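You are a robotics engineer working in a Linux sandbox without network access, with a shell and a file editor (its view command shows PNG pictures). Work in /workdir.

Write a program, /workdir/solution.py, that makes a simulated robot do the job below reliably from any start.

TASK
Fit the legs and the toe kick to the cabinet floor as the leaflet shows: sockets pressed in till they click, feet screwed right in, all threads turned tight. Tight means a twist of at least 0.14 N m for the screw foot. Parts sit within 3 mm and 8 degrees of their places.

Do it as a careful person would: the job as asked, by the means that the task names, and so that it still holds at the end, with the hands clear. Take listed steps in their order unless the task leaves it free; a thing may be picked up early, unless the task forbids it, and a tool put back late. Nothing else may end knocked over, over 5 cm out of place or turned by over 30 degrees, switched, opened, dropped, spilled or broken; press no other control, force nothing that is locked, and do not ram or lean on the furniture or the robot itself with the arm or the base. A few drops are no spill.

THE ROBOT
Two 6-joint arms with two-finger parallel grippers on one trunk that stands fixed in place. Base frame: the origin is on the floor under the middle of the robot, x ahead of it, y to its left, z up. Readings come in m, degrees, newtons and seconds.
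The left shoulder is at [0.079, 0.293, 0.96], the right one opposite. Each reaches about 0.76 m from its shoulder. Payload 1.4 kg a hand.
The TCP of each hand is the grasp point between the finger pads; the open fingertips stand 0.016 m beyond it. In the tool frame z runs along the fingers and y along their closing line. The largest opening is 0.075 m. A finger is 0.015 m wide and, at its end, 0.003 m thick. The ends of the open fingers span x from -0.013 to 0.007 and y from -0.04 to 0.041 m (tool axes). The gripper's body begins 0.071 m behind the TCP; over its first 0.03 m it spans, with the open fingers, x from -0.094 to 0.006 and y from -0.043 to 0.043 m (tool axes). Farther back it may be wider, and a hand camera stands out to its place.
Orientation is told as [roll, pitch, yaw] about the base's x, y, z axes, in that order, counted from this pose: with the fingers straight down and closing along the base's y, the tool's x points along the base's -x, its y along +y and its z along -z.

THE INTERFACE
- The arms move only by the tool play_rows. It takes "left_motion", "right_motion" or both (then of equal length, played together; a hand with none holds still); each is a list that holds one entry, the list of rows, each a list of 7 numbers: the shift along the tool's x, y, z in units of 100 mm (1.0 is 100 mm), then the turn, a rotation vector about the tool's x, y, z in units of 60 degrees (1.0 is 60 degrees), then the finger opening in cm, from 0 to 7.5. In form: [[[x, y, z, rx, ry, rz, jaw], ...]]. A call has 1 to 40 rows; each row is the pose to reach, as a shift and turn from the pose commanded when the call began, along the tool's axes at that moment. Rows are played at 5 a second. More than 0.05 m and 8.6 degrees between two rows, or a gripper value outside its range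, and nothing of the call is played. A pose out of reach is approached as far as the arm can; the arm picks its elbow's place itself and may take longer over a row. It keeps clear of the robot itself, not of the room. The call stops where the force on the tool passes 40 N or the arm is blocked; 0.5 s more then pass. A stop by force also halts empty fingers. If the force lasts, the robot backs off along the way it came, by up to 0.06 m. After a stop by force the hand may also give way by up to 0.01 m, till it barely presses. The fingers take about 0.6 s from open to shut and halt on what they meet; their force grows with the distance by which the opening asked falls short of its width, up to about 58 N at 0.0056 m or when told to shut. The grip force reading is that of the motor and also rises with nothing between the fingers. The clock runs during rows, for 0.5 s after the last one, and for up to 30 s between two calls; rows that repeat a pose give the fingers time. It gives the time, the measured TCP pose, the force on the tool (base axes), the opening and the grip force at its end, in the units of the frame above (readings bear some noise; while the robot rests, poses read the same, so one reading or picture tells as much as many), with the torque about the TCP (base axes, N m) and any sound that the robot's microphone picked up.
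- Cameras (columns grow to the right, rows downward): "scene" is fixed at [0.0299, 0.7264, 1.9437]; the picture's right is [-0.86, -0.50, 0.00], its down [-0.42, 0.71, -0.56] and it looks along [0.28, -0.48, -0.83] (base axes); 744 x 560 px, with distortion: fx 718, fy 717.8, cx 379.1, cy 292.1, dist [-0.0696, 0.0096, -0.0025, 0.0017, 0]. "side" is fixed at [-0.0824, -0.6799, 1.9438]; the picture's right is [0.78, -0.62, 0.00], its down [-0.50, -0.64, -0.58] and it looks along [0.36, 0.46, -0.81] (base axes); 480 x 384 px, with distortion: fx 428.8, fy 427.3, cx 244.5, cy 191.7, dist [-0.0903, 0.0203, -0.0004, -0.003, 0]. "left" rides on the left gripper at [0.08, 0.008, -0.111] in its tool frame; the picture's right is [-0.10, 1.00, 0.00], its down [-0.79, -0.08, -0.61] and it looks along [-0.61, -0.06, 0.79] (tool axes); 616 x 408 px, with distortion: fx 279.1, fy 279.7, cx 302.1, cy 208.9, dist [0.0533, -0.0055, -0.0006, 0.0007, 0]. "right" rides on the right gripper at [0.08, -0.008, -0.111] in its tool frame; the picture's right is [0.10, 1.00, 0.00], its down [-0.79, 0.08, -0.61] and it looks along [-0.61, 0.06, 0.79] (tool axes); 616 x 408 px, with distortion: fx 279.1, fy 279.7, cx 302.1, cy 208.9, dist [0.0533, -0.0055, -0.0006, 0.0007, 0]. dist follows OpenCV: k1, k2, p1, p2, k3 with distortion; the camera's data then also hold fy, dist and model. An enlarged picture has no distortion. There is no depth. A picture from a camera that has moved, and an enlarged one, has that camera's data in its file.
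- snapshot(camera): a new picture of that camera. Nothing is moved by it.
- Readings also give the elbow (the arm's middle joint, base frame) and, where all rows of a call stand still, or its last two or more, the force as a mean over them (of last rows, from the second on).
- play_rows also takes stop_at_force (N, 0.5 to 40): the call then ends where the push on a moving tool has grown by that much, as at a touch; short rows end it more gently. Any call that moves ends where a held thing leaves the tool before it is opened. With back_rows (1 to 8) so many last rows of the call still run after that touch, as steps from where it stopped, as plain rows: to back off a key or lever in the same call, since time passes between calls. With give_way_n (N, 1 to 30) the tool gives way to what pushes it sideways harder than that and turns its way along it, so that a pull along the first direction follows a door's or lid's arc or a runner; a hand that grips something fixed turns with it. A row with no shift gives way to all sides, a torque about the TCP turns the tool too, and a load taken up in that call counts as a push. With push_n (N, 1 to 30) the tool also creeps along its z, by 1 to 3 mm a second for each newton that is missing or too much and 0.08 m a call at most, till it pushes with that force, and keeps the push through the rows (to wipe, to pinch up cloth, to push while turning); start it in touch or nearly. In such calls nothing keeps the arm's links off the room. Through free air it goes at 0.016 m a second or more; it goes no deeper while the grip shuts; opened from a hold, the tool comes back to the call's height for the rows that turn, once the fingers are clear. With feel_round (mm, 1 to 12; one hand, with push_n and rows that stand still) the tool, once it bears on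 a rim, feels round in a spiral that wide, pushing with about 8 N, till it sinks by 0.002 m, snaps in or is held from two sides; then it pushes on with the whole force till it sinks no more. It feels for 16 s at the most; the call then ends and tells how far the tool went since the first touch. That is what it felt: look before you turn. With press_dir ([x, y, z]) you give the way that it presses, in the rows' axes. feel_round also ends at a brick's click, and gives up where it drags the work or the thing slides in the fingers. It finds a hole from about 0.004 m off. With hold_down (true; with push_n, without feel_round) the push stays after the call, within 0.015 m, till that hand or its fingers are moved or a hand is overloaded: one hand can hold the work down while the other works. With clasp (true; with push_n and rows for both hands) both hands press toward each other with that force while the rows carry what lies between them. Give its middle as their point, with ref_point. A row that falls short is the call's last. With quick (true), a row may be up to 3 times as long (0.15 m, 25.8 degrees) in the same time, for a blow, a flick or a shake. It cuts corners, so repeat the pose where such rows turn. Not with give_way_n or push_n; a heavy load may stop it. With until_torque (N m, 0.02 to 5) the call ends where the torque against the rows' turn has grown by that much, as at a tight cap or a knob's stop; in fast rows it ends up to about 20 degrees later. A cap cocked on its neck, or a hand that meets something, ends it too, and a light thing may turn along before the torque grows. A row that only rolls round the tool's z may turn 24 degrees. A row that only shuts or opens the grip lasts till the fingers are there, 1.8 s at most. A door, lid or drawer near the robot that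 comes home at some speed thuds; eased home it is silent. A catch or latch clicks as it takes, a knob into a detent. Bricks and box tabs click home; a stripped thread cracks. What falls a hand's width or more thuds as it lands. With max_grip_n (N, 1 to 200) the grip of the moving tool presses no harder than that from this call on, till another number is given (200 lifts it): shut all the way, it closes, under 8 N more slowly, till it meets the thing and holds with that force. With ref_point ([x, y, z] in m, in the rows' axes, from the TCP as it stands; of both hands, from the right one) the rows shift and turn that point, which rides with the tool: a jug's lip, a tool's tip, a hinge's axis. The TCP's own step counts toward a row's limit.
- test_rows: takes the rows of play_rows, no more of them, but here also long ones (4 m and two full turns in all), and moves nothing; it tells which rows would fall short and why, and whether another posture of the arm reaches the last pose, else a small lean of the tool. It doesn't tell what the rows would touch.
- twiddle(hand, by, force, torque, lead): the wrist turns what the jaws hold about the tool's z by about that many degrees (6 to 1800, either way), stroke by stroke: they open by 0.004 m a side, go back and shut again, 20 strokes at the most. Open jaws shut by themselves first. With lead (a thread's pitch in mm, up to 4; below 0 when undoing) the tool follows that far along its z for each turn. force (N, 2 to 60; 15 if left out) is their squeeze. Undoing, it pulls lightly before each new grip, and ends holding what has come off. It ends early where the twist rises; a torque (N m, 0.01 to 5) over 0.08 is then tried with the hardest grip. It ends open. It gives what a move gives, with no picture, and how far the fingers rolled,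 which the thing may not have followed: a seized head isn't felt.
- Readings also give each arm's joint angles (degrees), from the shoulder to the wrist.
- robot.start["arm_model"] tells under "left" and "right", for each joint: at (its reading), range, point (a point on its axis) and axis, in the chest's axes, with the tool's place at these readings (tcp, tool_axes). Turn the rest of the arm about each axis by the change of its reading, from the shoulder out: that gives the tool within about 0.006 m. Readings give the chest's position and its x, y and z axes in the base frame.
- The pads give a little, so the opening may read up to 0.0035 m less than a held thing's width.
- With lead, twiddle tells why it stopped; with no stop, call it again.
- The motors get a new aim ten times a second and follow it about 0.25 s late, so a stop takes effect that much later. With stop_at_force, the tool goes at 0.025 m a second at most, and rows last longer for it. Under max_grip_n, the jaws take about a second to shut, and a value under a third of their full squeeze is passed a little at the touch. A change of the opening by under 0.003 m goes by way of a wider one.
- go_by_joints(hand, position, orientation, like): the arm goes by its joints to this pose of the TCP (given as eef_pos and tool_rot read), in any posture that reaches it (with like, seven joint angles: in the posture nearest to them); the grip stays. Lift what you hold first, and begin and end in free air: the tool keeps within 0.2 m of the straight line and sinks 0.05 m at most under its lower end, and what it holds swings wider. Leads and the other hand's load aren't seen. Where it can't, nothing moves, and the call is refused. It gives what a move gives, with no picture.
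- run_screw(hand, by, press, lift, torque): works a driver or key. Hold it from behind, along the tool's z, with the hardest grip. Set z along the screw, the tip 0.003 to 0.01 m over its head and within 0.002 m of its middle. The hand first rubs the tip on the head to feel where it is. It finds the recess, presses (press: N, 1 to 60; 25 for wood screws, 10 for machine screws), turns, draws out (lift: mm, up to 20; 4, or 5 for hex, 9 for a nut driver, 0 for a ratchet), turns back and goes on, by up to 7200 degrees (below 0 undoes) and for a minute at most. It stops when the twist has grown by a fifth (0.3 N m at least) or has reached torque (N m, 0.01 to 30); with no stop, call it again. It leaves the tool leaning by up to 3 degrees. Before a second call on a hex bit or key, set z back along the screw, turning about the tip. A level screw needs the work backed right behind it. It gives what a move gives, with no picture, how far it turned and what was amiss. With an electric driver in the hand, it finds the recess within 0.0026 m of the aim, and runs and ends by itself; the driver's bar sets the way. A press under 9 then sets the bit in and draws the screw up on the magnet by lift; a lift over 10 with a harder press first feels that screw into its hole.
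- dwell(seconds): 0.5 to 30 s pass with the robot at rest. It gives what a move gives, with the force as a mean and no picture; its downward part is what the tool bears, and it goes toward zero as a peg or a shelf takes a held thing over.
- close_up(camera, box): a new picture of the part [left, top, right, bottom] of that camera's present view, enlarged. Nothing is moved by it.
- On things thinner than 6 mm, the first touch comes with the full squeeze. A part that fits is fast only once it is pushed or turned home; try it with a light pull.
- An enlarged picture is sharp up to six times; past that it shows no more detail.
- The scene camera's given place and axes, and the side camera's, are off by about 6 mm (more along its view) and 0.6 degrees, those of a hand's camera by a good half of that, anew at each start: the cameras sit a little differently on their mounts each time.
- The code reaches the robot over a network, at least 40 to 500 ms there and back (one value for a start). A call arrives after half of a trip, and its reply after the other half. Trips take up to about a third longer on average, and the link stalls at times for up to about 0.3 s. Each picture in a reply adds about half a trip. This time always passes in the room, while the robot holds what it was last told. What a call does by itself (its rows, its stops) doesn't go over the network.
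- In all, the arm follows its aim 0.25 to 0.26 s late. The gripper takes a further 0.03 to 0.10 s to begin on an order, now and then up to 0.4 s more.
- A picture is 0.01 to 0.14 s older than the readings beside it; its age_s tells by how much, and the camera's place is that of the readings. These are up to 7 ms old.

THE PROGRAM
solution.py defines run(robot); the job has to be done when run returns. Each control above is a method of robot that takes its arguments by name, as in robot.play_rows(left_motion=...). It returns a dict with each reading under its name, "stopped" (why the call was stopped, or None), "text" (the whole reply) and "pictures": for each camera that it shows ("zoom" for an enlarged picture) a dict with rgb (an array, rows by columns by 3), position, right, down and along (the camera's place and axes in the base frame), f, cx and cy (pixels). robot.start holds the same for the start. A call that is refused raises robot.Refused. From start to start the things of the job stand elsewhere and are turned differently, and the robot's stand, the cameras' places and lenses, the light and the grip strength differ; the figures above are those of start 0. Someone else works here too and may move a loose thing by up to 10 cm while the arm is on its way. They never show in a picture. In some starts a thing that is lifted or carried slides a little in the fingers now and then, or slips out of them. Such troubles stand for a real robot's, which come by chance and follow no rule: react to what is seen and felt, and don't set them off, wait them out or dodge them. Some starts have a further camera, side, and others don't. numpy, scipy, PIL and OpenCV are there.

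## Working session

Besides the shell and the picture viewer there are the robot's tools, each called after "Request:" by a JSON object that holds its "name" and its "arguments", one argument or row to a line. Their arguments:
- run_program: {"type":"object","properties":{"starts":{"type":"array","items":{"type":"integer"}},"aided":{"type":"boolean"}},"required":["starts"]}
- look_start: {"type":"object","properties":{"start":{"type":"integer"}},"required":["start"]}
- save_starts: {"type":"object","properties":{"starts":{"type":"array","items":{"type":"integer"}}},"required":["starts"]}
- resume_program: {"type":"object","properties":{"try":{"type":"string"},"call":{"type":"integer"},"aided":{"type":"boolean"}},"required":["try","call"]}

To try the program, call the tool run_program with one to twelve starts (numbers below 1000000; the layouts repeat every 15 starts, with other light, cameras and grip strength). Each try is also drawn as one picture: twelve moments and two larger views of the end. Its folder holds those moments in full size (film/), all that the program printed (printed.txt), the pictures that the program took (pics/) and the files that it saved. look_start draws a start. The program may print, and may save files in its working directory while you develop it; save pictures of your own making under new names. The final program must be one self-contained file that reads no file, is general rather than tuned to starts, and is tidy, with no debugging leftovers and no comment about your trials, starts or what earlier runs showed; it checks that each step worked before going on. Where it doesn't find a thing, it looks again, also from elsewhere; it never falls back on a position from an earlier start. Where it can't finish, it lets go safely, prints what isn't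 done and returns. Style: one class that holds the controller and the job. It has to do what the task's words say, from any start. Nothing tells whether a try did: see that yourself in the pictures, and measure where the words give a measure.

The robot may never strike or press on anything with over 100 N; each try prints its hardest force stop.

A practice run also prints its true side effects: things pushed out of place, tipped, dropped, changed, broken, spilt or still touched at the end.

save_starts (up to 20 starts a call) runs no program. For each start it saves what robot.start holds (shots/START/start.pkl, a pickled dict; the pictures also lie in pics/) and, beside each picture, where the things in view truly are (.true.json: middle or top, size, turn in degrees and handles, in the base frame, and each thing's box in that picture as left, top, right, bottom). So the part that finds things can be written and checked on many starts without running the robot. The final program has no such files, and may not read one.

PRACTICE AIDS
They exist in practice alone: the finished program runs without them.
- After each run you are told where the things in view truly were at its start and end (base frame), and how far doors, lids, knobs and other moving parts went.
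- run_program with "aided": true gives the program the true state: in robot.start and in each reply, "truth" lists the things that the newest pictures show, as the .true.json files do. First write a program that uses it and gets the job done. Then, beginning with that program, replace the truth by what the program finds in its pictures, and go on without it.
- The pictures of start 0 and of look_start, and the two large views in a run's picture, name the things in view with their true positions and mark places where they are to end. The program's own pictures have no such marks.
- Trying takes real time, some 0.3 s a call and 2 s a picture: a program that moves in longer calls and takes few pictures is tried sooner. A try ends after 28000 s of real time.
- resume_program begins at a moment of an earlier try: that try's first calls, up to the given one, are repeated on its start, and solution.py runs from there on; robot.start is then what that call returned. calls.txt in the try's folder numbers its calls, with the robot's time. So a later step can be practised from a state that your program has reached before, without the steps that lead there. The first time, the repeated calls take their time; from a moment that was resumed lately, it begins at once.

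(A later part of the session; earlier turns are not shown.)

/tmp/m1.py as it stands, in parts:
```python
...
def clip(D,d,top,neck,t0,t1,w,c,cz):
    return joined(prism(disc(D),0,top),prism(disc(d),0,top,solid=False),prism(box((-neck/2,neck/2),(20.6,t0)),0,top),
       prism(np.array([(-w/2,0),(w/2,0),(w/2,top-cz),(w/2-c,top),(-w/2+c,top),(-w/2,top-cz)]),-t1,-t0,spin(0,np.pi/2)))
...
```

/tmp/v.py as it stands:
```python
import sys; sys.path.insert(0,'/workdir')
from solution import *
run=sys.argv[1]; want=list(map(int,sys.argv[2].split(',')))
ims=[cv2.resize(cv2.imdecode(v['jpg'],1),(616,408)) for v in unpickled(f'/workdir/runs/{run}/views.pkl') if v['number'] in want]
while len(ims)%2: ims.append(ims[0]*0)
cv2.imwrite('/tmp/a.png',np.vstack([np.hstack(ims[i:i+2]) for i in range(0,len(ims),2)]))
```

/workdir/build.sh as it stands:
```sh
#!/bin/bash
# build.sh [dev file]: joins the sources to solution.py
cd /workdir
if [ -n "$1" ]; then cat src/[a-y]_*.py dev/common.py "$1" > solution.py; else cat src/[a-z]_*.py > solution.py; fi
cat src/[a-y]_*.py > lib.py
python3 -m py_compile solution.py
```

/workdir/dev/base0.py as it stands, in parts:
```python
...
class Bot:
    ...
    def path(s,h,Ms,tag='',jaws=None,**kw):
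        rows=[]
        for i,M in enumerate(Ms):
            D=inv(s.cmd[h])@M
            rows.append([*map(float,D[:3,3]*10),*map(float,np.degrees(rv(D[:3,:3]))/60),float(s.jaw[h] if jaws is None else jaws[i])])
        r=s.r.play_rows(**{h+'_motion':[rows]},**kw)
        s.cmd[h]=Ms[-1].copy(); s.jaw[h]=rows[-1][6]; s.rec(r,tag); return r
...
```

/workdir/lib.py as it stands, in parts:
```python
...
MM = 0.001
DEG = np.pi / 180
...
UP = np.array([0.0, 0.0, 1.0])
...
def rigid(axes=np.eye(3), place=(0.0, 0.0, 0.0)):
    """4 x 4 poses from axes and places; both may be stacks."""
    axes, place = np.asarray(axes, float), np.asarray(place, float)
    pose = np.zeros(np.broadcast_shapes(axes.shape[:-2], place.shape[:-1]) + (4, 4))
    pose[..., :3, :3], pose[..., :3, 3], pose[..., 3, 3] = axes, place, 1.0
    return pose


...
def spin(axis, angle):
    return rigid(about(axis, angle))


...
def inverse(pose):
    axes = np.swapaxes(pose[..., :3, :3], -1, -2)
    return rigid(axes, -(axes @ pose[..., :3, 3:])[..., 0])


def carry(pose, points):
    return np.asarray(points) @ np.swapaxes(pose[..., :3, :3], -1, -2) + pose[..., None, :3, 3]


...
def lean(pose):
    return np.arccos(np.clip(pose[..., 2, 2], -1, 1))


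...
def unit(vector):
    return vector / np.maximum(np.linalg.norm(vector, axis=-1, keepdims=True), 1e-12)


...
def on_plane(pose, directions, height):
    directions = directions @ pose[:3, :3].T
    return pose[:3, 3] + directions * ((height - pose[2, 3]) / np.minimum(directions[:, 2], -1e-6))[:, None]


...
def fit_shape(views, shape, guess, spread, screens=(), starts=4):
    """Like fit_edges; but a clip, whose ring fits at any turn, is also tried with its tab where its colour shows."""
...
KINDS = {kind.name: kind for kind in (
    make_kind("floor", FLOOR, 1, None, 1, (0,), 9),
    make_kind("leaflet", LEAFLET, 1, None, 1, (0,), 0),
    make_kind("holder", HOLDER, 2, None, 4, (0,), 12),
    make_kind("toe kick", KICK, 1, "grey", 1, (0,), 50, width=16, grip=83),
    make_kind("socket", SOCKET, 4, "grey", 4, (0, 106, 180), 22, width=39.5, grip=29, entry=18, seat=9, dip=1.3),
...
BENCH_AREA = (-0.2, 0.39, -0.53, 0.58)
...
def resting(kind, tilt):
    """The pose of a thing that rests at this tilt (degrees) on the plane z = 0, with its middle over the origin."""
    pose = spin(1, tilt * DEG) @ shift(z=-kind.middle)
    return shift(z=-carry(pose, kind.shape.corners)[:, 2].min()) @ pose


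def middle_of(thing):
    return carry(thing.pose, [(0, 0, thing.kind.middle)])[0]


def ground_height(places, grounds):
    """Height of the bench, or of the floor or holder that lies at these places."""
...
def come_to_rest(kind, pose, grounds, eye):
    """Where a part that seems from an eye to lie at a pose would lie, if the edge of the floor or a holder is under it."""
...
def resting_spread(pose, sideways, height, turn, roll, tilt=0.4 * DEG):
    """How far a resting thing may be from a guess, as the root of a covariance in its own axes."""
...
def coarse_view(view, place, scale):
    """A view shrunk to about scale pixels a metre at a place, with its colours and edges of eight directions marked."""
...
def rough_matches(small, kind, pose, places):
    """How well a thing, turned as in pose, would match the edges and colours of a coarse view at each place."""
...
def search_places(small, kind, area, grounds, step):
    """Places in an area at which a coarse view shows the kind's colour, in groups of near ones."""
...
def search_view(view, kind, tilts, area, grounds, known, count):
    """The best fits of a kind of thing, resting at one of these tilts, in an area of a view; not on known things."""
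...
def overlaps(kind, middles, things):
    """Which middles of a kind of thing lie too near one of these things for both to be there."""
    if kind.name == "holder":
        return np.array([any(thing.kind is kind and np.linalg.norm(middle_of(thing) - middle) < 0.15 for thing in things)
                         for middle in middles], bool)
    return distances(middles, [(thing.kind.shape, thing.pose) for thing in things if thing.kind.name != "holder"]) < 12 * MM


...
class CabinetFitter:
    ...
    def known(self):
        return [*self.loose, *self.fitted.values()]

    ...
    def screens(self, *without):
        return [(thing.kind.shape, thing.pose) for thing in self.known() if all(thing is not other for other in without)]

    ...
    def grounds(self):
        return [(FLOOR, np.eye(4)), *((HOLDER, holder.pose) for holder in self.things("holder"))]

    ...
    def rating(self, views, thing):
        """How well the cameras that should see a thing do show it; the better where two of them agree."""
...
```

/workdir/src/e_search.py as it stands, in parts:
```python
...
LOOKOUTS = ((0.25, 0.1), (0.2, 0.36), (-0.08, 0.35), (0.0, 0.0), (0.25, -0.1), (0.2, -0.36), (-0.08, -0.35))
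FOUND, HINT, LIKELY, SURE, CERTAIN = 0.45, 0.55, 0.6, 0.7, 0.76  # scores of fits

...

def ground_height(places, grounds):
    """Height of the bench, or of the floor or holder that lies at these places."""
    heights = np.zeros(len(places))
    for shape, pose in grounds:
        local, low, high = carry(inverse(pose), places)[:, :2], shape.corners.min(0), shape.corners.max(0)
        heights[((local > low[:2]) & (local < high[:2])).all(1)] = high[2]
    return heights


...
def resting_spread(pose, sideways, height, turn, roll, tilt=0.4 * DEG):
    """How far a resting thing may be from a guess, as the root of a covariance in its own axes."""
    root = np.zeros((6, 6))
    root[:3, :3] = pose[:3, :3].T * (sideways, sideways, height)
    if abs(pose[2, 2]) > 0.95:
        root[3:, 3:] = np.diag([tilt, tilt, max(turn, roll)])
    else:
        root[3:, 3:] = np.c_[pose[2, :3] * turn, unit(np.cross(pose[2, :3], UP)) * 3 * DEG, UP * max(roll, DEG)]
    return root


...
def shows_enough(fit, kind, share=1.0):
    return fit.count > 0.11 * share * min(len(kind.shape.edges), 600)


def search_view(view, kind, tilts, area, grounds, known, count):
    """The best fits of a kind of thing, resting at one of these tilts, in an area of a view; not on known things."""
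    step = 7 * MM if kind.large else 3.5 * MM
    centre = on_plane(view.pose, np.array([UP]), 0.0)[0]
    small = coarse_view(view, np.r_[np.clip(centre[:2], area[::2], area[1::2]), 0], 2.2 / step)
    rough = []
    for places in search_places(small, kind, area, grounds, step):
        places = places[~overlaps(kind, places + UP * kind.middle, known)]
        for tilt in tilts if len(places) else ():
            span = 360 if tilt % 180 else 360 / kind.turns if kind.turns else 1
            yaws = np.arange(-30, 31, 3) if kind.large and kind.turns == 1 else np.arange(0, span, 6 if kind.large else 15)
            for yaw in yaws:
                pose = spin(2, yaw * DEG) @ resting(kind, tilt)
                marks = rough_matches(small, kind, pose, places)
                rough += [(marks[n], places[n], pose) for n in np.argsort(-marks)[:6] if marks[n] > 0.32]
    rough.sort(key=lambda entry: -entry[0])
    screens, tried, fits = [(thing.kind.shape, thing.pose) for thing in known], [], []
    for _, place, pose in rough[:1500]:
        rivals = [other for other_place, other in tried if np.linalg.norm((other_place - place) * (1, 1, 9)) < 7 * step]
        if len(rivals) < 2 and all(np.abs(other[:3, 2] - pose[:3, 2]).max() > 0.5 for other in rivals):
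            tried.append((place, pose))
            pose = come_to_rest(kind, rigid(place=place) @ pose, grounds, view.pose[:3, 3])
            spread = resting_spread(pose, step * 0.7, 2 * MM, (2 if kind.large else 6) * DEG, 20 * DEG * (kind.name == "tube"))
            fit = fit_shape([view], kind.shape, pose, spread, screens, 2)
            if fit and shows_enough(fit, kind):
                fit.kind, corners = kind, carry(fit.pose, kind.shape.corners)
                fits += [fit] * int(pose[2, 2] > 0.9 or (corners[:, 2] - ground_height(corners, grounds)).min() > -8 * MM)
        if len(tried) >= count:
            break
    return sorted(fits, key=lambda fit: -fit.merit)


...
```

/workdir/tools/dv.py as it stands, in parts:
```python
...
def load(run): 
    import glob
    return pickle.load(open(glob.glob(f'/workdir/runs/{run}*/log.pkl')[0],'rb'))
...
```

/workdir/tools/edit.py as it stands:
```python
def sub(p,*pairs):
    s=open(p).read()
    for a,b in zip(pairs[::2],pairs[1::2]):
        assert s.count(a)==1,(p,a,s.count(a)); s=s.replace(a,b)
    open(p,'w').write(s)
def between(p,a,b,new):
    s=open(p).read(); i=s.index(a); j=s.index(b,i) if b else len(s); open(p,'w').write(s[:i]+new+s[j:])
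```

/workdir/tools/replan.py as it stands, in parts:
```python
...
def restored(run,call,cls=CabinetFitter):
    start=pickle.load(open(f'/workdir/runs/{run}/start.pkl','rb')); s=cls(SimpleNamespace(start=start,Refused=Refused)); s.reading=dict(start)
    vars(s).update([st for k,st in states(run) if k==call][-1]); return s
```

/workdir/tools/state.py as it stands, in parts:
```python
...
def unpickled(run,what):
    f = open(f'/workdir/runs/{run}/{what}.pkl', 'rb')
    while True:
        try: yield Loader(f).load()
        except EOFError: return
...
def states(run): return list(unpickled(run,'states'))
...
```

View /tmp/a.png

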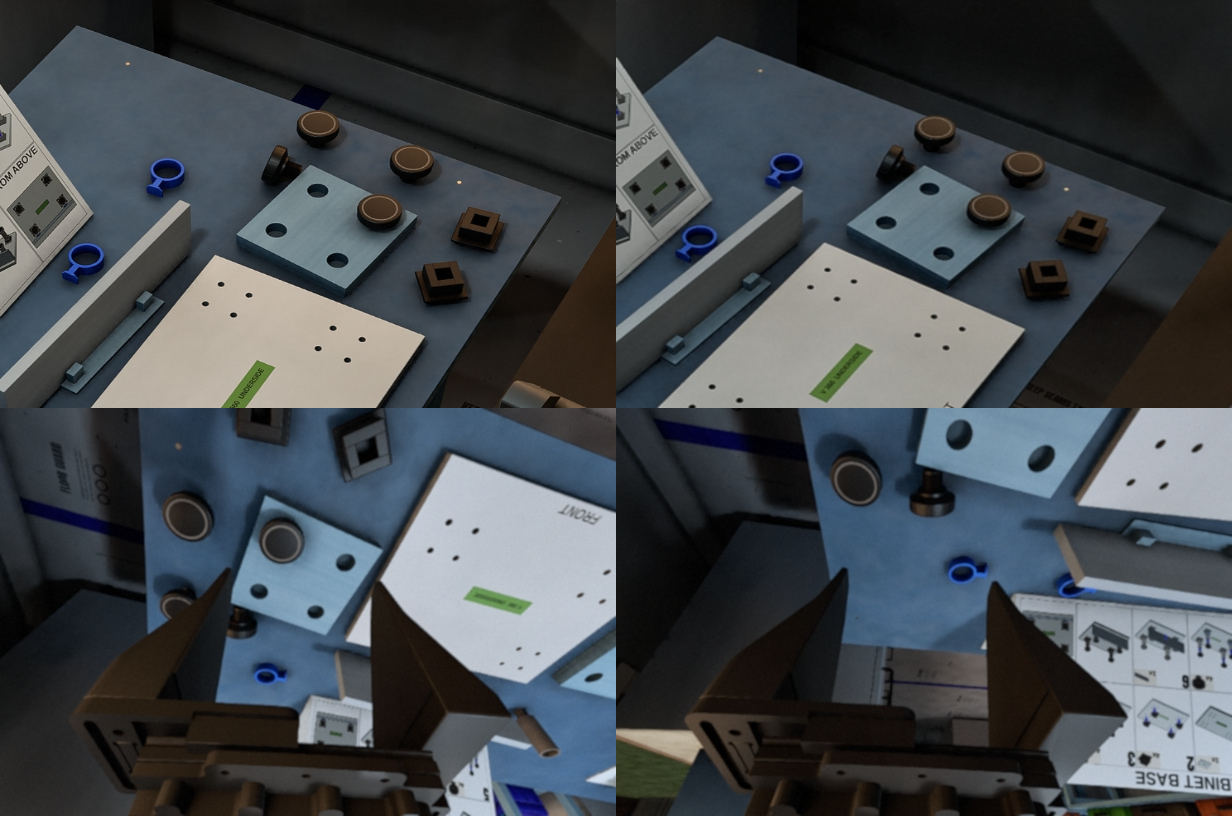

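```bash
cd /workdir && export OMP_NUM_THREADS=1 OPENBLAS_NUM_THREADS=1 && sed -n 150,231p src/c_shapes.py; cat tools/replan.py | head -30; python3 /tmp/v.py 026_start13 $(grep -a -E " view[0-9]+ " runs/026_start13/log.txt | awk '{print $3,$4}' | tail -16 | sed 's/view//' | awk 'NR==3||NR==4||NR==8||NR==9{printf "%s%s",s,$1; s=","}'); grep -a -E " view[0-9]+ " runs/026_start13/log.txt | awk '{printf "%s %s, ", $3,$4}' | tail -c 330
```

```text
    tries[::2] *= 0.5
    marks = np.pad(ndimage.gaussian_filter1d(evidence.clean ** 2, 0.8, axis=1), ((0, 0), (1, 1)))
    shifts = tries @ (evidence.moves @ root).T / evidence.steps
    places = np.clip(np.rint(shifts).astype(int) + marks.shape[1] // 2, 0, marks.shape[1] - 1)
    merit, best = np.average(marks[np.arange(len(marks)), places], 1, evidence.shares) - 0.002 * (tries ** 2).sum(1), []
    for _ in range(count):
        best.append(merit.argmax())
        merit[((shifts - shifts[best[-1]]) ** 2).mean(1) < 4] = -np.inf
    return tries[list(dict.fromkeys(best))]


def refine_shape(views, shape, guess, root, state, reach, screens):
    """Draws a shape's edges onto the nearest ones in the views, with a shrinking reach."""
    for last in (False, False, True):
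        evidence = edge_evidence(views, shape, guess @ from_twist(root @ state), 1.5 * MM if last else reach, screens)
        if evidence is None:
            return None
        moves, change = evidence.moves @ root, np.zeros(6)
        for width in (2.5, 2.0, 1.5, 1.2, 1.0):
            sigma = width * np.hypot(evidence.steps, 0.15 * MM)
            misses = evidence.offsets - (moves @ change)[:, None]
            belief = evidence.weights * np.exp(-0.5 * (misses / sigma[:, None]) ** 2)
            belief *= 1.4 * evidence.shares[:, None] / (belief.sum(1, keepdims=True) + 0.08)
            doubt = np.linalg.inv(moves.T @ (moves * (belief.sum(1) / (3 * sigma) ** 2)[:, None]) + np.eye(6))
            change = change + doubt @ (moves.T @ ((belief * misses).sum(1) / (3 * sigma) ** 2) - state - change)
        state, reach = state + change, max(reach / 2, 2 * MM)
    misses = (evidence.offsets - (moves @ change)[:, None]) / np.hypot(0.7 * evidence.pixels, 0.35 * MM)[:, None]
    score = np.average((np.clip(evidence.weights / 0.3, 0, 1) * np.exp(-0.5 * misses ** 2)).max(1), weights=evidence.shares)
    return SimpleNamespace(pose=guess @ from_twist(root @ state), covariance=root @ doubt @ root.T, score=score,
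                           count=evidence.shares.sum(), merit=score - 0.002 * state @ state)


def best_of(fits):
    return max(filter(None, fits), key=lambda fit: fit.merit, default=None)


def fit_edges(views, shape, guess, spread, screens, starts):
    """The pose of a shape whose edges lie best on those in the views, or None where too little of it shows.

    spread tells how far the guess may be off: six deviations in its own axes, or the root of a covariance.
    The result's score is the share of the visible edge points that were found.
    """
    root = np.diag(spread) if np.ndim(spread) == 1 else spread
    swings = root[:3] + np.cross(root[3:].T, shape.corners[:, None]).swapaxes(1, 2)
    reach = max(2.4 * np.linalg.norm(swings, axis=2).max(), 2 * MM)
    evidence = edge_evidence(views, shape, guess, reach, screens)
    if evidence is None:
        return None
    return best_of(refine_shape(views, shape, guess, root, state, max(reach / 3, 2 * MM), screens)
                   for state in likely_states(evidence, root, starts))


def tab_turn(views, pose, screens):
    """The turn of a clip about its ring that puts its tab where the views show orange; 0 where it is about there."""
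    turns = wrap(np.arange(0, 360, 5) * DEG)
    points, marks = carry(pose @ spin(2, turns), TAB_POINTS).reshape(-1, 3), np.zeros(len(turns))
    for view in views:
        eye, pixels = view.pose[:3, 3], project(view, points)
        seen = in_picture(view, pixels) & ~hidden(2 * points - eye, eye, CLIP.solids[:1], pose, 1 * MM)
        for screen, screen_pose in (*view.screens, *screens):
            seen &= ~hidden(points, eye, screen.solids, screen_pose, 0.7 * MM)
        red, green, _ = sample(cv2.blur(view.rgb, (3, 3)), pixels[None])[0].T + 6.0
        marks += (np.clip((red / green - ORANGE) / 0.15, -1, 1) * seen).reshape(len(turns), -1).mean(1)
    best = (marks - 0.02 * np.abs(turns)).argmax()
    return turns[best] * (marks[best] > marks[np.abs(turns) < 12 * DEG].max() + 0.1)


def fit_shape(views, shape, guess, spread, screens=(), starts=4):
    """Like fit_edges; but a clip, whose ring fits at any turn, is also tried with its tab where its colour shows."""
    fit = fit_edges(views, shape, guess, spread, screens, starts)
    turn = tab_turn(views, fit.pose, screens) if fit and shape is CLIP else 0
    if turn:
        spread = np.r_[[0.7 * MM] * 3, np.array([0.5, 0.5, 7]) * DEG]
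        fit = best_of((fit, fit_edges(views, shape, fit.pose @ spin(2, turn), spread, screens, 3)))
    return fit


def square_up(view, pose, screens):
    """A tube's pose, turned about its axis to where the square spigot fits the view; as it was if that doesn't show."""
    spread, screens = np.r_[[0.4 * MM] * 3, 1e-4, 1e-4, 2.5 * DEG], [*screens, (BARREL, pose)]
    fit = best_of(fit_edges([view], SPIGOT, pose @ spin(2, turn * DEG), spread, screens, 1) for turn in range(-45, 45, 9))
    return pose @ spin(2, heading(inverse(pose) @ fit.pose)) if fit and fit.score > SURE and fit.count > 5 else pose
import sys; sys.path.insert(0,'/workdir/tools')
from state import *
class Refused(Exception): pass
def restored(run,call,cls=CabinetFitter):
    start=pickle.load(open(f'/workdir/runs/{run}/start.pkl','rb')); s=cls(SimpleNamespace(start=start,Refused=Refused)); s.reading=dict(start)
    vars(s).update([st for k,st in states(run) if k==call][-1]); return s
side, view30 scene, view31 side, view32 scene, view33 side, view34 scene, view35 side, view36 right, view37 scene, view38 side, view39 scene, view40 side, view41 scene, view42 side, view43 scene, view44 side, view45 left, view46 left, view47 left, view48 left, view49 right, view50 right, view51 right, view52 scene, view53 side, 
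```

View /tmp/a.png

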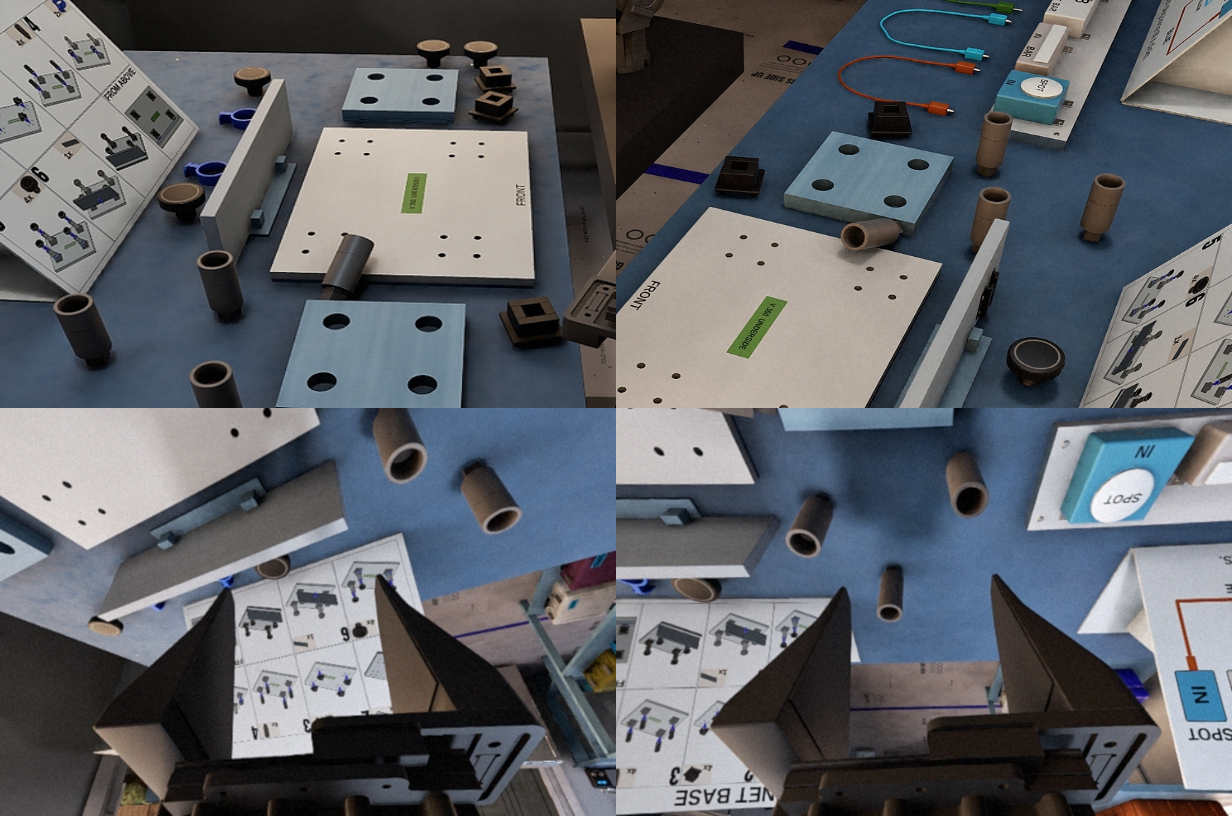

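```bash
cd /workdir && export OMP_NUM_THREADS=1 OPENBLAS_NUM_THREADS=1 && cat tools/state.py | head -30; cat > /tmp/t1.py <<'E'
import sys,time; sys.path.insert(0,'/workdir/tools')
from replan import *
def load_views(run,nums):
    out=[]
    for v in unpickled(f'/workdir/runs/{run}/views.pkl'):
        if v['number'] in nums:
            v=dict(v); v['rgb']=cv2.imdecode(v.pop('jpg'),1); v['blurs']={}; out.append(SimpleNamespace(**v))
    return out
for run,name,nums,tilts in (('026_start23','foot',range(52,58),(75,105,40)),('026_start13','tube',range(39,45),(65,115,45))):
    st=[k for k,_ in states(run)]; s=restored(run,st[-1]); print(run,st,len(s.loose))
    views=load_views(run,nums)
    for tl in (KINDS[name].tilts[1:],tilts):
        t=time.process_time()
        for v in views:
            for f in search_view(v,KINDS[name],tl,BENCH_AREA,s.grounds(),s.known(),5)[:3]:
                if f.score>0.45: print(tl,v.number,(middle_of(f)*1000).round(),'lean %.0f score %.2f n %d rating %.2f'%(lean(f.pose)/DEG,f.score,f.count,s.rating(views,f)))
        print('cpu',time.process_time()-t)
E
timeout 500 python3 /tmp/t1.py
```

```text
import sys; sys.path.insert(0,'/workdir/tools')
from dv import *
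import lib, glob
SHARED = {**{n: v for n, v in vars(lib).items() if isinstance(v, SimpleNamespace)}, **{'kind ' + n: k for n, k in KINDS.items()}}
class Loader(pickle.Unpickler):
    def persistent_load(s, n): return SHARED[n]
def unpickled(run,what):
    f = open(f'/workdir/runs/{run}/{what}.pkl', 'rb')
    while True:
        try: yield Loader(f).load()
        except EOFError: return
def views(run,numbers=None):
    out={}
    for d in unpickled(run,'views'):
        if numbers is None or d['number'] in numbers:
            d['rgb']=cv2.imdecode(d.pop('jpg'),1); d['blurs']={}; out[d['number']]=SimpleNamespace(**d)
    return out
def fits(run): return {f['n']:SimpleNamespace(**f) for f in unpickled(run,'fits')}
def states(run): return list(unpickled(run,'states'))
def show(run,ns,which=0):
    F=fits(run); V=views(run,{n for k in ns for n in F[k].views}); ims=[]
    for k in ns:
        f=F[k]
        for n in f.views if which is None else f.views[which:which+1]:
            v=V[n]; im=bright(v.rgb); draw(im,v,f.shape,f.guess,(0,120,255),f.screens,0.7)
            if f.fit: draw(im,v,f.shape,f.fit.pose,(255,0,0),f.screens,0.9)
            cv2.putText(im,f'{run[4:]} fit{k} {f.who[0]} {f.fit.score if f.fit else 0:.2f}',(5,18),0,0.55,(0,255,0),2); ims.append(im)
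    return ims
if __name__=='__main__':
    ims=[]
026_start23 [47, 73, 100] 16Traceback (most recent call last):
  File "/tmp/t1.py", line 11, in <module>
    views=load_views(run,nums)
  File "/tmp/t1.py", line 5, in load_views
    for v in unpickled(f'/workdir/runs/{run}/views.pkl'):
             ~~~~~~~~~^^^^^^^^^^^^^^^^^^^^^^^^^^^^^^^^^^
TypeError: unpickled() missing 1 required positional argument: 'what'
```

```bash
cd /workdir && export OMP_NUM_THREADS=1 OPENBLAS_NUM_THREADS=1 && cat > /tmp/t1.py <<'E'
import sys,time; sys.path.insert(0,'/workdir/tools')
from replan import *
for run,name,nums,tilts in (('026_start23','foot',range(52,58),(75,105,40)),('026_start13','tube',range(39,45),(65,115,45))):
    st=[k for k,_ in states(run)]; s=restored(run,st[-1]); print(run,st,len(s.loose))
    V=list(views(run,nums).values())
    for tl in (KINDS[name].tilts[1:],tilts):
        t=time.process_time()
        for v in V:
            for f in search_view(v,KINDS[name],tl,BENCH_AREA,s.grounds(),s.known(),5)[:3]:
                if f.score>0.45: print(tl,v.number,(middle_of(f)*1000).round(),'lean %.0f score %.2f n %d rating %.2f'%(lean(f.pose)/DEG,f.score,f.count,s.rating(V,f)))
        print('cpu',time.process_time()-t)
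E
timeout 500 python3 /tmp/t1.py
```

```text
026_start23 [47, 73, 100] 16
(60, 90, 180) 55 [320. 185.  26.] lean 63 score 0.47 n 80 rating 0.57
(60, 90, 180) 57 [ 284. -100.   25.] lean 59 score 0.54 n 66 rating 0.57
cpu 20.239144149
(75, 105, 40) 54 [-28.  18.  47.] lean 72 score 0.50 n 68 rating 0.63
(75, 105, 40) 54 [-17.  -0.  47.] lean 106 score 0.48 n 68 rating 0.57
(75, 105, 40) 56 [155.  70.  27.] lean 109 score 0.55 n 66 rating 0.67
cpu 28.696823731000002
026_start13 [47, 73] 16
(90, 180) 39 [325. -18.  37.] lean 180 score 0.48 n 72 rating 0.48
(90, 180) 40 [-156. -421.   18.] lean 89 score 0.51 n 77 rating 0.43
(90, 180) 41 [332. 146.  37.] lean 180 score 0.48 n 76 rating 0.52
(90, 180) 42 [330. 194.  37.] lean 180 score 0.55 n 83 rating 0.51
(90, 180) 43 [326.  67.  37.] lean 180 score 0.49 n 70 rating 0.55
(90, 180) 43 [325.  21.  36.] lean 180 score 0.46 n 77 rating 0.48
cpu 22.927505808999996
(65, 115, 45) 39 [250.  42.  46.] lean 43 score 0.49 n 71 rating 0.62
(65, 115, 45) 41 [ 36. 132.  63.] lean 44 score 0.51 n 84 rating 0.42
(65, 115, 45) 41 [251.  42.  46.] lean 44 score 0.46 n 73 rating 0.57
(65, 115, 45) 42 [336. 182.  42.] lean 48 score 0.46 n 72 rating 0.45
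(65, 115, 45) 43 [248.  40.  46.] lean 44 score 0.57 n 72 rating 0.63
cpu 50.21422049900001
```

```bash
cd /workdir && export OMP_NUM_THREADS=1 OPENBLAS_NUM_THREADS=1 && cat > /tmp/t2.py <<'E'
import sys,time; sys.path.insert(0,'/workdir/tools')
from replan import *
ims=[]
for run,name,nums,place,tilts in (('026_start23','foot',(56,57,64),(122,-357),(60,75,90,105)),('026_start13','tube',(39,40,41,42),(40,191),(50,65,80,90))):
    st=[k for k,_ in states(run)]; s=restored(run,st[-1]); kind=KINDS[name]
    V=list(views(run,nums).values()); screens=[(t.kind.shape,t.pose) for t in s.known()]
    for v in V:
        step=3.5*MM
        centre = on_plane(v.pose, np.array([UP]), 0.0)[0]
        small = coarse_view(v, np.r_[np.clip(centre[:2], BENCH_AREA[::2], BENCH_AREA[1::2]), 0], 2.2 / step)
        P=np.vstack(search_places(small,kind,BENCH_AREA,s.grounds(),step)); P=P[np.linalg.norm(P[:,:2]-np.array(place)*MM,axis=1)<0.03]
        n0=len(P); P=P[~overlaps(kind,P+UP*kind.middle,s.known())] if len(P) else P
        print(run,v.number,'places',n0,len(P))
        if not len(P): continue
        best=None
        for tilt in tilts:
            r=[]
            for yaw in range(0,360,15):
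                pose=spin(2,yaw*DEG)@resting(kind,tilt); m=rough_matches(small,kind,pose,P); r.append((m.max(),yaw,P[m.argmax()],pose))
            m,yaw,p,pose=max(r,key=lambda x:x[0])
            g=come_to_rest(kind,rigid(place=p)@pose,s.grounds(),v.pose[:3,3])
            out=[]
            for gg in (g,rigid(place=p)@pose):
                f=fit_shape([v],kind.shape,gg,resting_spread(gg,step*.7,2*MM,6*DEG,20*DEG*(name=='tube')),screens,2)
                out.append('-' if not f else '%s lean %.0f->%.0f sc %.2f n %d low %.0f'%((carry(f.pose,[kind.middle*UP])[0]*1000).round(),lean(gg)/DEG,lean(f.pose)/DEG,f.score,f.count,1000*(carry(f.pose,kind.shape.corners)[:,2]-ground_height(carry(f.pose,kind.shape.corners),s.grounds())).min()))
                if f and (not best or f.score>best.score): best=f
            print('  tilt',tilt,'rough %.2f'%m,yaw,(p*1000).round(),'|',' | '.join(out))
E
timeout 500 python3 /tmp/t2.py
```

```text
026_start23 56 places 232 232
  tilt 60 rough 0.42 45 [ 126. -348.    0.] | [ 118. -333.   49.] lean 66->65 sc 0.38 n 119 low 0 | [ 125. -345.   24.] lean 60->63 sc 0.38 n 105 low -25
  tilt 75 rough 0.48 15 [ 140. -355.    0.] | [ 134. -351.   33.] lean 99->96 sc 0.31 n 94 low 1 | [ 139. -356.   26.] lean 75->76 sc 0.67 n 64 low -16
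  tilt 90 rough 0.44 135 [ 126. -348.    0.] | [ 117. -327.   49.] lean 81->82 sc 0.30 n 132 low -1 | [ 125. -348.   28.] lean 90->89 sc 0.31 n 108 low -20
  tilt 105 rough 0.41 165 [ 118. -338.    0.] | [ 113. -330.   41.] lean 129->127 sc 0.31 n 94 low -1 | [ 113. -340.   24.] lean 105->110 sc 0.44 n 69 low -24
026_start23 57 places 232 232
  tilt 60 rough 0.41 60 [ 122. -344.    0.] | [ 112. -324.   50.] lean 60->60 sc 0.39 n 151 low 0 | [ 122. -345.   26.] lean 60->60 sc 0.40 n 124 low -24
  tilt 75 rough 0.43 15 [ 140. -355.    0.] | [ 133. -354.   30.] lean 99->99 sc 0.35 n 105 low -0 | [ 139. -356.   26.] lean 75->75 sc 0.72 n 68 low -16
  tilt 90 rough 0.46 135 [ 126. -348.    0.] | [ 119. -324.   51.] lean 81->81 sc 0.30 n 153 low 2 | [ 123. -347.   25.] lean 90->91 sc 0.39 n 113 low -25
  tilt 105 rough 0.43 180 [ 115. -334.    0.] | [ 109. -318.   47.] lean 129->126 sc 0.40 n 102 low 1 | [ 114. -330.   25.] lean 105->109 sc 0.45 n 74 low -24
026_start23 64 places 102 102
  tilt 60 rough 0.35 15 [ 150. -355.    0.] | [ 150. -355.   26.] lean 60->59 sc 0.38 n 75 low -0 | [ 150. -355.   26.] lean 60->59 sc 0.38 n 75 low -0
  tilt 75 rough 0.43 0 [ 140. -359.    0.] | [ 132. -357.   30.] lean 99->97 sc 0.40 n 120 low -2 | [ 141. -356.   25.] lean 75->79 sc 0.61 n 99 low -11
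  tilt 90 rough 0.38 15 [ 136. -355.    0.] | [ 137. -357.   29.] lean 114->114 sc 0.31 n 129 low 0 | [ 136. -357.   28.] lean 90->87 sc 0.56 n 108 low -10
  tilt 105 rough 0.36 195 [ 147. -355.    0.] | [ 147. -355.   27.] lean 105->107 sc 0.40 n 113 low -2 | [ 147. -355.   27.] lean 105->107 sc 0.40 n 113 low -2
026_start13 39 places 231 231
  tilt 50 rough 0.44 300 [ 52. 180.   0.] | [ 51. 191.  39.] lean 74->72 sc 0.33 n 94 low -10 | [ 50. 181.  44.] lean 50->47 sc 0.38 n 85 low 0
  tilt 65 rough 0.53 255 [ 38. 191.   0.] | [ 42. 184.  29.] lean 89->94 sc 0.31 n 108 low -8 | [ 38. 189.  30.] lean 65->64 sc 0.86 n 97 low -27
  tilt 80 rough 0.39 240 [ 38. 212.   0.] | [ 44. 197.  37.] lean 89->86 sc 0.42 n 108 low 2 | [ 40. 210.  22.] lean 80->80 sc 0.42 n 96 low -24
  tilt 90 rough 0.38 240 [ 38. 219.   0.] | [ 46. 197.  37.] lean 90->88 sc 0.37 n 109 low 3 | [ 39. 218.  20.] lean 90->87 sc 0.39 n 97 low -23
026_start13 40 places 132 132
  tilt 50 rough 0.44 240 [ 38. 180.   0.] | [ 45. 175.  31.] lean 74->78 sc 0.37 n 103 low 4 | [ 38. 179.  39.] lean 50->50 sc 0.68 n 90 low -5
  tilt 65 rough 0.40 0 [ 24. 205.   0.] | [ 24. 202.  28.] lean 65->67 sc 0.40 n 90 low -2 | [ 24. 202.  28.] lean 65->67 sc 0.40 n 90 low -2
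  tilt 80 rough 0.39 165 [ 55. 209.   0.] | [ 59. 213.  23.] lean 80->80 sc 0.32 n 87 low -9 | [ 59. 213.  23.] lean 80->80 sc 0.32 n 87 low -9
  tilt 90 rough 0.37 75 [ 45. 180.   0.] | [ 47. 203.  37.] lean 84->85 sc 0.33 n 107 low -1 | [ 52. 179.  18.] lean 90->89 sc 0.33 n 101 low -18
026_start13 41 places 231 231
  tilt 50 rough 0.44 270 [ 62. 184.   0.] | [ 60. 197.  45.] lean 74->66 sc 0.34 n 92 low -10 | [ 57. 185.  44.] lean 50->49 sc 0.38 n 89 low 1
  tilt 65 rough 0.53 255 [ 38. 191.   0.] | [ 41. 188.  42.] lean 89->83 sc 0.39 n 107 low 0 | [ 38. 189.  30.] lean 65->64 sc 0.91 n 97 low -26
  tilt 80 rough 0.40 240 [ 41. 209.   0.] | [ 45. 195.  39.] lean 89->85 sc 0.38 n 108 low 4 | [ 43. 208.  23.] lean 80->79 sc 0.42 n 102 low -24
  tilt 90 rough 0.38 240 [ 38. 219.   0.] | [ 45. 197.  37.] lean 90->87 sc 0.40 n 108 low 0 | [ 40. 218.  19.] lean 90->88 sc 0.39 n 98 low -23
026_start13 42 places 129 129
  tilt 50 rough 0.50 240 [ 38. 184.   0.] | [ 44. 180.  34.] lean 74->74 sc 0.45 n 99 low 8 | [ 39. 186.  40.] lean 50->50 sc 0.76 n 85 low -3
  tilt 65 rough 0.43 255 [ 41. 180.   0.] | [ 41. 183.  38.] lean 89->86 sc 0.50 n 102 low 3 | [ 41. 180.  32.] lean 65->65 sc 0.83 n 94 low -2
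  tilt 80 rough 0.44 165 [ 55. 209.   0.] | [ 56. 211.  22.] lean 80->81 sc 0.41 n 85 low -6 | [ 56. 211.  22.] lean 80->81 sc 0.41 n 85 low -6
  tilt 90 rough 0.44 75 [ 45. 180.   0.] | [ 41. 204.  37.] lean 84->85 sc 0.38 n 105 low -1 | [ 46. 180.  17.] lean 90->91 sc 0.38 n 94 low -17
```

```bash
cd /workdir && export OMP_NUM_THREADS=1 OPENBLAS_NUM_THREADS=1 && cp -r src old/src_026 && python3 - <<'E'
import sys; sys.path.insert(0,'tools')
from edit import sub
sub('src/e_search.py',
"""FOUND, HINT, LIKELY,""", """LEANS = (22, 44, 65, 78, 102, 118, 138, 158)  # tilts (degrees) at which a part that rests against something is looked for
FOUND, HINT, LIKELY,""",
"""def ground_height(places, grounds):
    \"\"\"Height of the bench, or of the floor or holder that lies at these places.\"\"\"
    heights = np.zeros(len(places))
    for shape, pose in grounds:
        local, low, high = carry(inverse(pose), places)[:, :2], shape.corners.min(0), shape.corners.max(0)
        heights[((local > low[:2]) & (local < high[:2])).all(1)] = high[2]""",
"""def ground_height(places, grounds, inset=0.0):
    \"\"\"Height of the bench, or of the floor or holder that lies at these places.\"\"\"
    heights = np.zeros(len(places))
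    for shape, pose in grounds:
        local, low, high = carry(inverse(pose), places)[:, :2], shape.corners.min(0), shape.corners.max(0)
        heights[((local > low[:2] + inset) & (local < high[:2] - inset)).all(1)] = high[2]""",
"""unit(np.cross(pose[2, :3], UP)) * 3 * DEG,""", """unit(np.cross(pose[2, :3], UP)) * max(tilt, 3 * DEG),""",
"""        if len(rivals) < 2 and all(np.abs(other[:3, 2] - pose[:3, 2]).max() > 0.5 for other in rivals):
            tried.append((place, pose))
            pose = come_to_rest(kind, rigid(place=place) @ pose, grounds, view.pose[:3, 3])
            spread = resting_spread(pose, step * 0.7, 2 * MM, (2 if kind.large else 6) * DEG, 20 * DEG * (kind.name == "tube"))
            fit = fit_shape([view], kind.shape, pose, spread, screens, 2)
            if fit and shows_enough(fit, kind):
                fit.kind, corners = kind, carry(fit.pose, kind.shape.corners)
                fits += [fit] * int(pose[2, 2] > 0.9 or (corners[:, 2] - ground_height(corners, grounds)).min() > -8 * MM)
""",
"""        if len(rivals) < 2 + 3 * leaning and all(np.abs(other[:3, 2] - pose[:3, 2]).max() > 0.5 - 0.2 * leaning for other in rivals):
            tried.append((place, pose))
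            pose = rigid(place=place) @ pose
            pose = pose if leaning else come_to_rest(kind, pose, grounds, view.pose[:3, 3])
            spread = resting_spread(pose, step * 0.7, 2 * MM, (2 if kind.large else 6) * DEG, 20 * DEG * (kind.name == "tube"),
                                    (7 if leaning else 0.4) * DEG)
            fit = fit_shape([view], kind.shape, pose, spread, screens, 2)
            if fit and shows_enough(fit, kind):
                fit.kind, corners = kind, carry(fit.pose, kind.shape.corners)
                fits += [fit] * int(pose[2, 2] > 0.95 or (corners[:, 2] - ground_height(corners, grounds, 8 * MM)).min() > -8 * MM)
""",
"""    step = 7 * MM if kind.large else 3.5 * MM
""", """    step, leaning = 7 * MM if kind.large else 3.5 * MM, tilts is LEANS
""")
E
./build.sh; cat > /tmp/t1.py <<'E'
import sys,time; sys.path.insert(0,'/workdir/tools')
from replan import *
for run,name,nums in (('026_start23','foot',[56,57,64]),('026_start13','tube',range(39,43)))[int(sys.argv[1]):][:1]:
    st=[k for k,_ in states(run)]; s=restored(run,st[-1]); print(run,st,len(s.loose))
    V=list(views(run,nums).values())
    for v in V:
        t=time.process_time()
        for f in search_view(v,KINDS[name],LEANS,BENCH_AREA,s.grounds(),s.known(),20)[:4]:
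            if f.score>0.5:
                sp=resting_spread(f.pose,5*MM,5*MM,4*DEG,20*DEG*(name=='tube'),4*DEG)
                j=fit_shape(V,f.kind.shape,f.pose,sp,[*s.grounds()[:1],*s.screens()]); j.kind=f.kind
                print(v.number,(middle_of(f)*1000).round(),'lean %.0f score %.2f n %d rating %.2f'%(lean(f.pose)/DEG,f.score,f.count,s.rating(V,f)),'joint',(middle_of(j)*1000).round(),'lean %.0f score %.2f rating %.2f'%(lean(j.pose)/DEG,j.score,s.rating(V,j)))
        print('cpu %.0f'%(time.process_time()-t))
E
(timeout 500 python3 /tmp/t1.py 0 > /tmp/o0.txt 2>&1 & timeout 500 python3 /tmp/t1.py 1 > /tmp/o1.txt 2>&1; wait); sleep 2; cat /tmp/o0.txt /tmp/o1.txt
```

```text
026_start23 [47, 73, 100] 16
56 [131. -39.  30.] lean 112 score 0.51 n 73 rating 0.59 joint [131. -38.  28.] lean 115 score 0.36 rating 0.59
cpu 26
57 [ 136. -355.   27.] lean 79 score 0.74 n 71 rating 0.80 joint [ 136. -352.   31.] lean 78 score 0.52 rating 0.79
57 [ -31. -301.   62.] lean 18 score 0.51 n 154 rating 0.59 joint [ -28. -309.   61.] lean 12 score 0.52 rating 0.60
cpu 20
64 [ 140. -357.   24.] lean 82 score 0.63 n 100 rating 0.82 joint [ 138. -355.   28.] lean 79 score 0.52 rating 0.80
cpu 5
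026_start13 [47, 73] 16
39 [ 44. 169.  48.] lean 64 score 0.76 n 101 rating 0.66 joint [ 39. 183.  36.] lean 63 score 0.85 rating 0.96
39 [325. -12.  41.] lean 136 score 0.63 n 68 rating 0.59 joint [324. -15.  46.] lean 134 score 0.48 rating 0.59
39 [257.  41.  46.] lean 44 score 0.56 n 71 rating 0.58 joint [256.  39.  46.] lean 41 score 0.48 rating 0.60
39 [ 13. 163.  50.] lean 66 score 0.53 n 96 rating 0.45 joint [ 14. 167.  47.] lean 65 score 0.35 rating 0.48
cpu 17
40 [-110. -328.   40.] lean 110 score 0.51 n 85 rating 0.46 joint [-111. -334.   38.] lean 110 score 0.41 rating 0.48
40 [-115. -233.   52.] lean 24 score 0.50 n 99 rating 0.45 joint [-117. -237.   49.] lean 28 score 0.39 rating 0.46
cpu 46
41 [ 38. 187.  31.] lean 64 score 0.91 n 99 rating 0.94 joint [ 40. 183.  35.] lean 63 score 0.83 rating 0.95
41 [ 44. 170.  47.] lean 65 score 0.79 n 100 rating 0.66 joint [ 39. 183.  36.] lean 63 score 0.85 rating 0.96
41 [ 39. 190.  30.] lean 119 score 0.62 n 91 rating 0.71 joint [ 40. 182.  36.] lean 117 score 0.66 rating 0.75
41 [ 47. 171.  48.] lean 122 score 0.63 n 90 rating 0.53 joint [ 40. 181.  36.] lean 117 score 0.65 rating 0.75
cpu 15
42 [ 38. 189.  43.] lean 44 score 0.77 n 85 rating 0.63 joint [ 40. 180.  35.] lean 48 score 0.56 rating 0.78
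42 [ 36. 203.  54.] lean 20 score 0.51 n 102 rating 0.48 joint [ 36. 199.  51.] lean 20 score 0.38 rating 0.48
cpu 27
```

```bash
cd /workdir && sed -n 1,58p src/k_survey.py; grep -n "def known" -B22 -A14 src/j_control.py; python3 - <<'E'
import pickle
s=pickle.load(open('/workdir/runs/026_start23/start.pkl','rb'))
print(s['truth'][:2] if isinstance(s['truth'],list) else str(s['truth'])[:600])
E
```

```text
    # ---------------------------------------------------------------------------------- what is on the bench

    def things(self, name):
        return [thing for thing in self.loose if thing.kind.name == name]

    def known(self):
        return [*self.loose, *self.fitted.values()]

    def missing(self, name):
        return KINDS[name].count - sum(thing.kind.name == name for thing in self.known())

    def open_legs(self, name):
        return [leg for leg in (FRONT_LEGS if name == "clip" else range(len(LEGS))) if (name, leg) not in self.fitted]

    def screens(self, *without):
        return [(thing.kind.shape, thing.pose) for thing in self.known() if all(thing is not other for other in without)]

    def bodies(self, *without):
        return [*self.fixtures.values(), (FLOOR, np.eye(4)), *self.screens(*without)]

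    def grounds(self):
        return [(FLOOR, np.eye(4)), *((HOLDER, holder.pose) for holder in self.things("holder"))]

    def forget(self, thing):
        """Takes a thing off the list of what is known; but a socket that has clicked stays in."""
        self.loose = [other for other in self.loose if other is not thing]
        self.fitted = {key: other for key, other in self.fitted.items() if other is not thing or key[0] == "socket"}

    def find_leaflet(self):
        views = [self.photo(name, carry(shift(0.3), TILE), 0) for name in self.stands]
        fit = search_views(views, KINDS["leaflet"], (0.2, 0.4, -0.2, 0.2))
        if not fit or fit.score < FOUND - 0.04 * self.setbacks:
            raise RuntimeError("the leaflet wasn't found")
        self.fixtures["leaflet"] = (LEAFLET_ROOM, fit.pose)

    def follow_floor(self):
        """Measures where the floor lies now, and refers everything to that. Tells how far it has moved."""
        views = [self.photo(name, FLOOR.corners, 0.25) for name in self.stands]
        fit = fit_shape(views, FLOOR, np.eye(4), resting_spread(np.eye(4), 4 * MM, 0.1 * MM, 1 * DEG, 0, 0.02 * DEG), self.screens())
        if not fit or fit.score < SURE:
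            fit = best_of((fit, search_views(views, KINDS["floor"], (-0.15, 0.15, -0.15, 0.15))))
        if not fit or fit.score < LIKELY:
            return 0.0
        floor = level(*fit.pose[:2, 3], 0, heading(fit.pose))
        self.floor_seen = floor if self.floor_seen is None else self.floor_seen
        moved = floor @ inverse(self.floor_seen)
        way = np.abs(carry(moved, HOLES) - HOLES).max()
        if way > 1 * MM:
            self.refer_to(moved)
        return way

    def on_floor(self, thing):
        return ground_height(thing.pose[None, :3, 3], self.grounds()[:1])[0] > 0

    def refer_to(self, floor):
        """Refers everything to a new pose of the floor."""
        back = inverse(floor)
[{'name': 'leg tube', 'centre': [0.485, 0.517, 0.785], 'size': [0.034, 0.034, 0.091], 'yaw': -68.0, 'tilt': 0, 'foot_top_z': [0.74, 0.831]}, {'name': 'leg tube', 'centre': [0.304, 0.512, 0.785], 'size': [0.034, 0.034, 0.091], 'yaw': 38.0, 'tilt': 0, 'foot_top_z': [0.74, 0.831]}]
```

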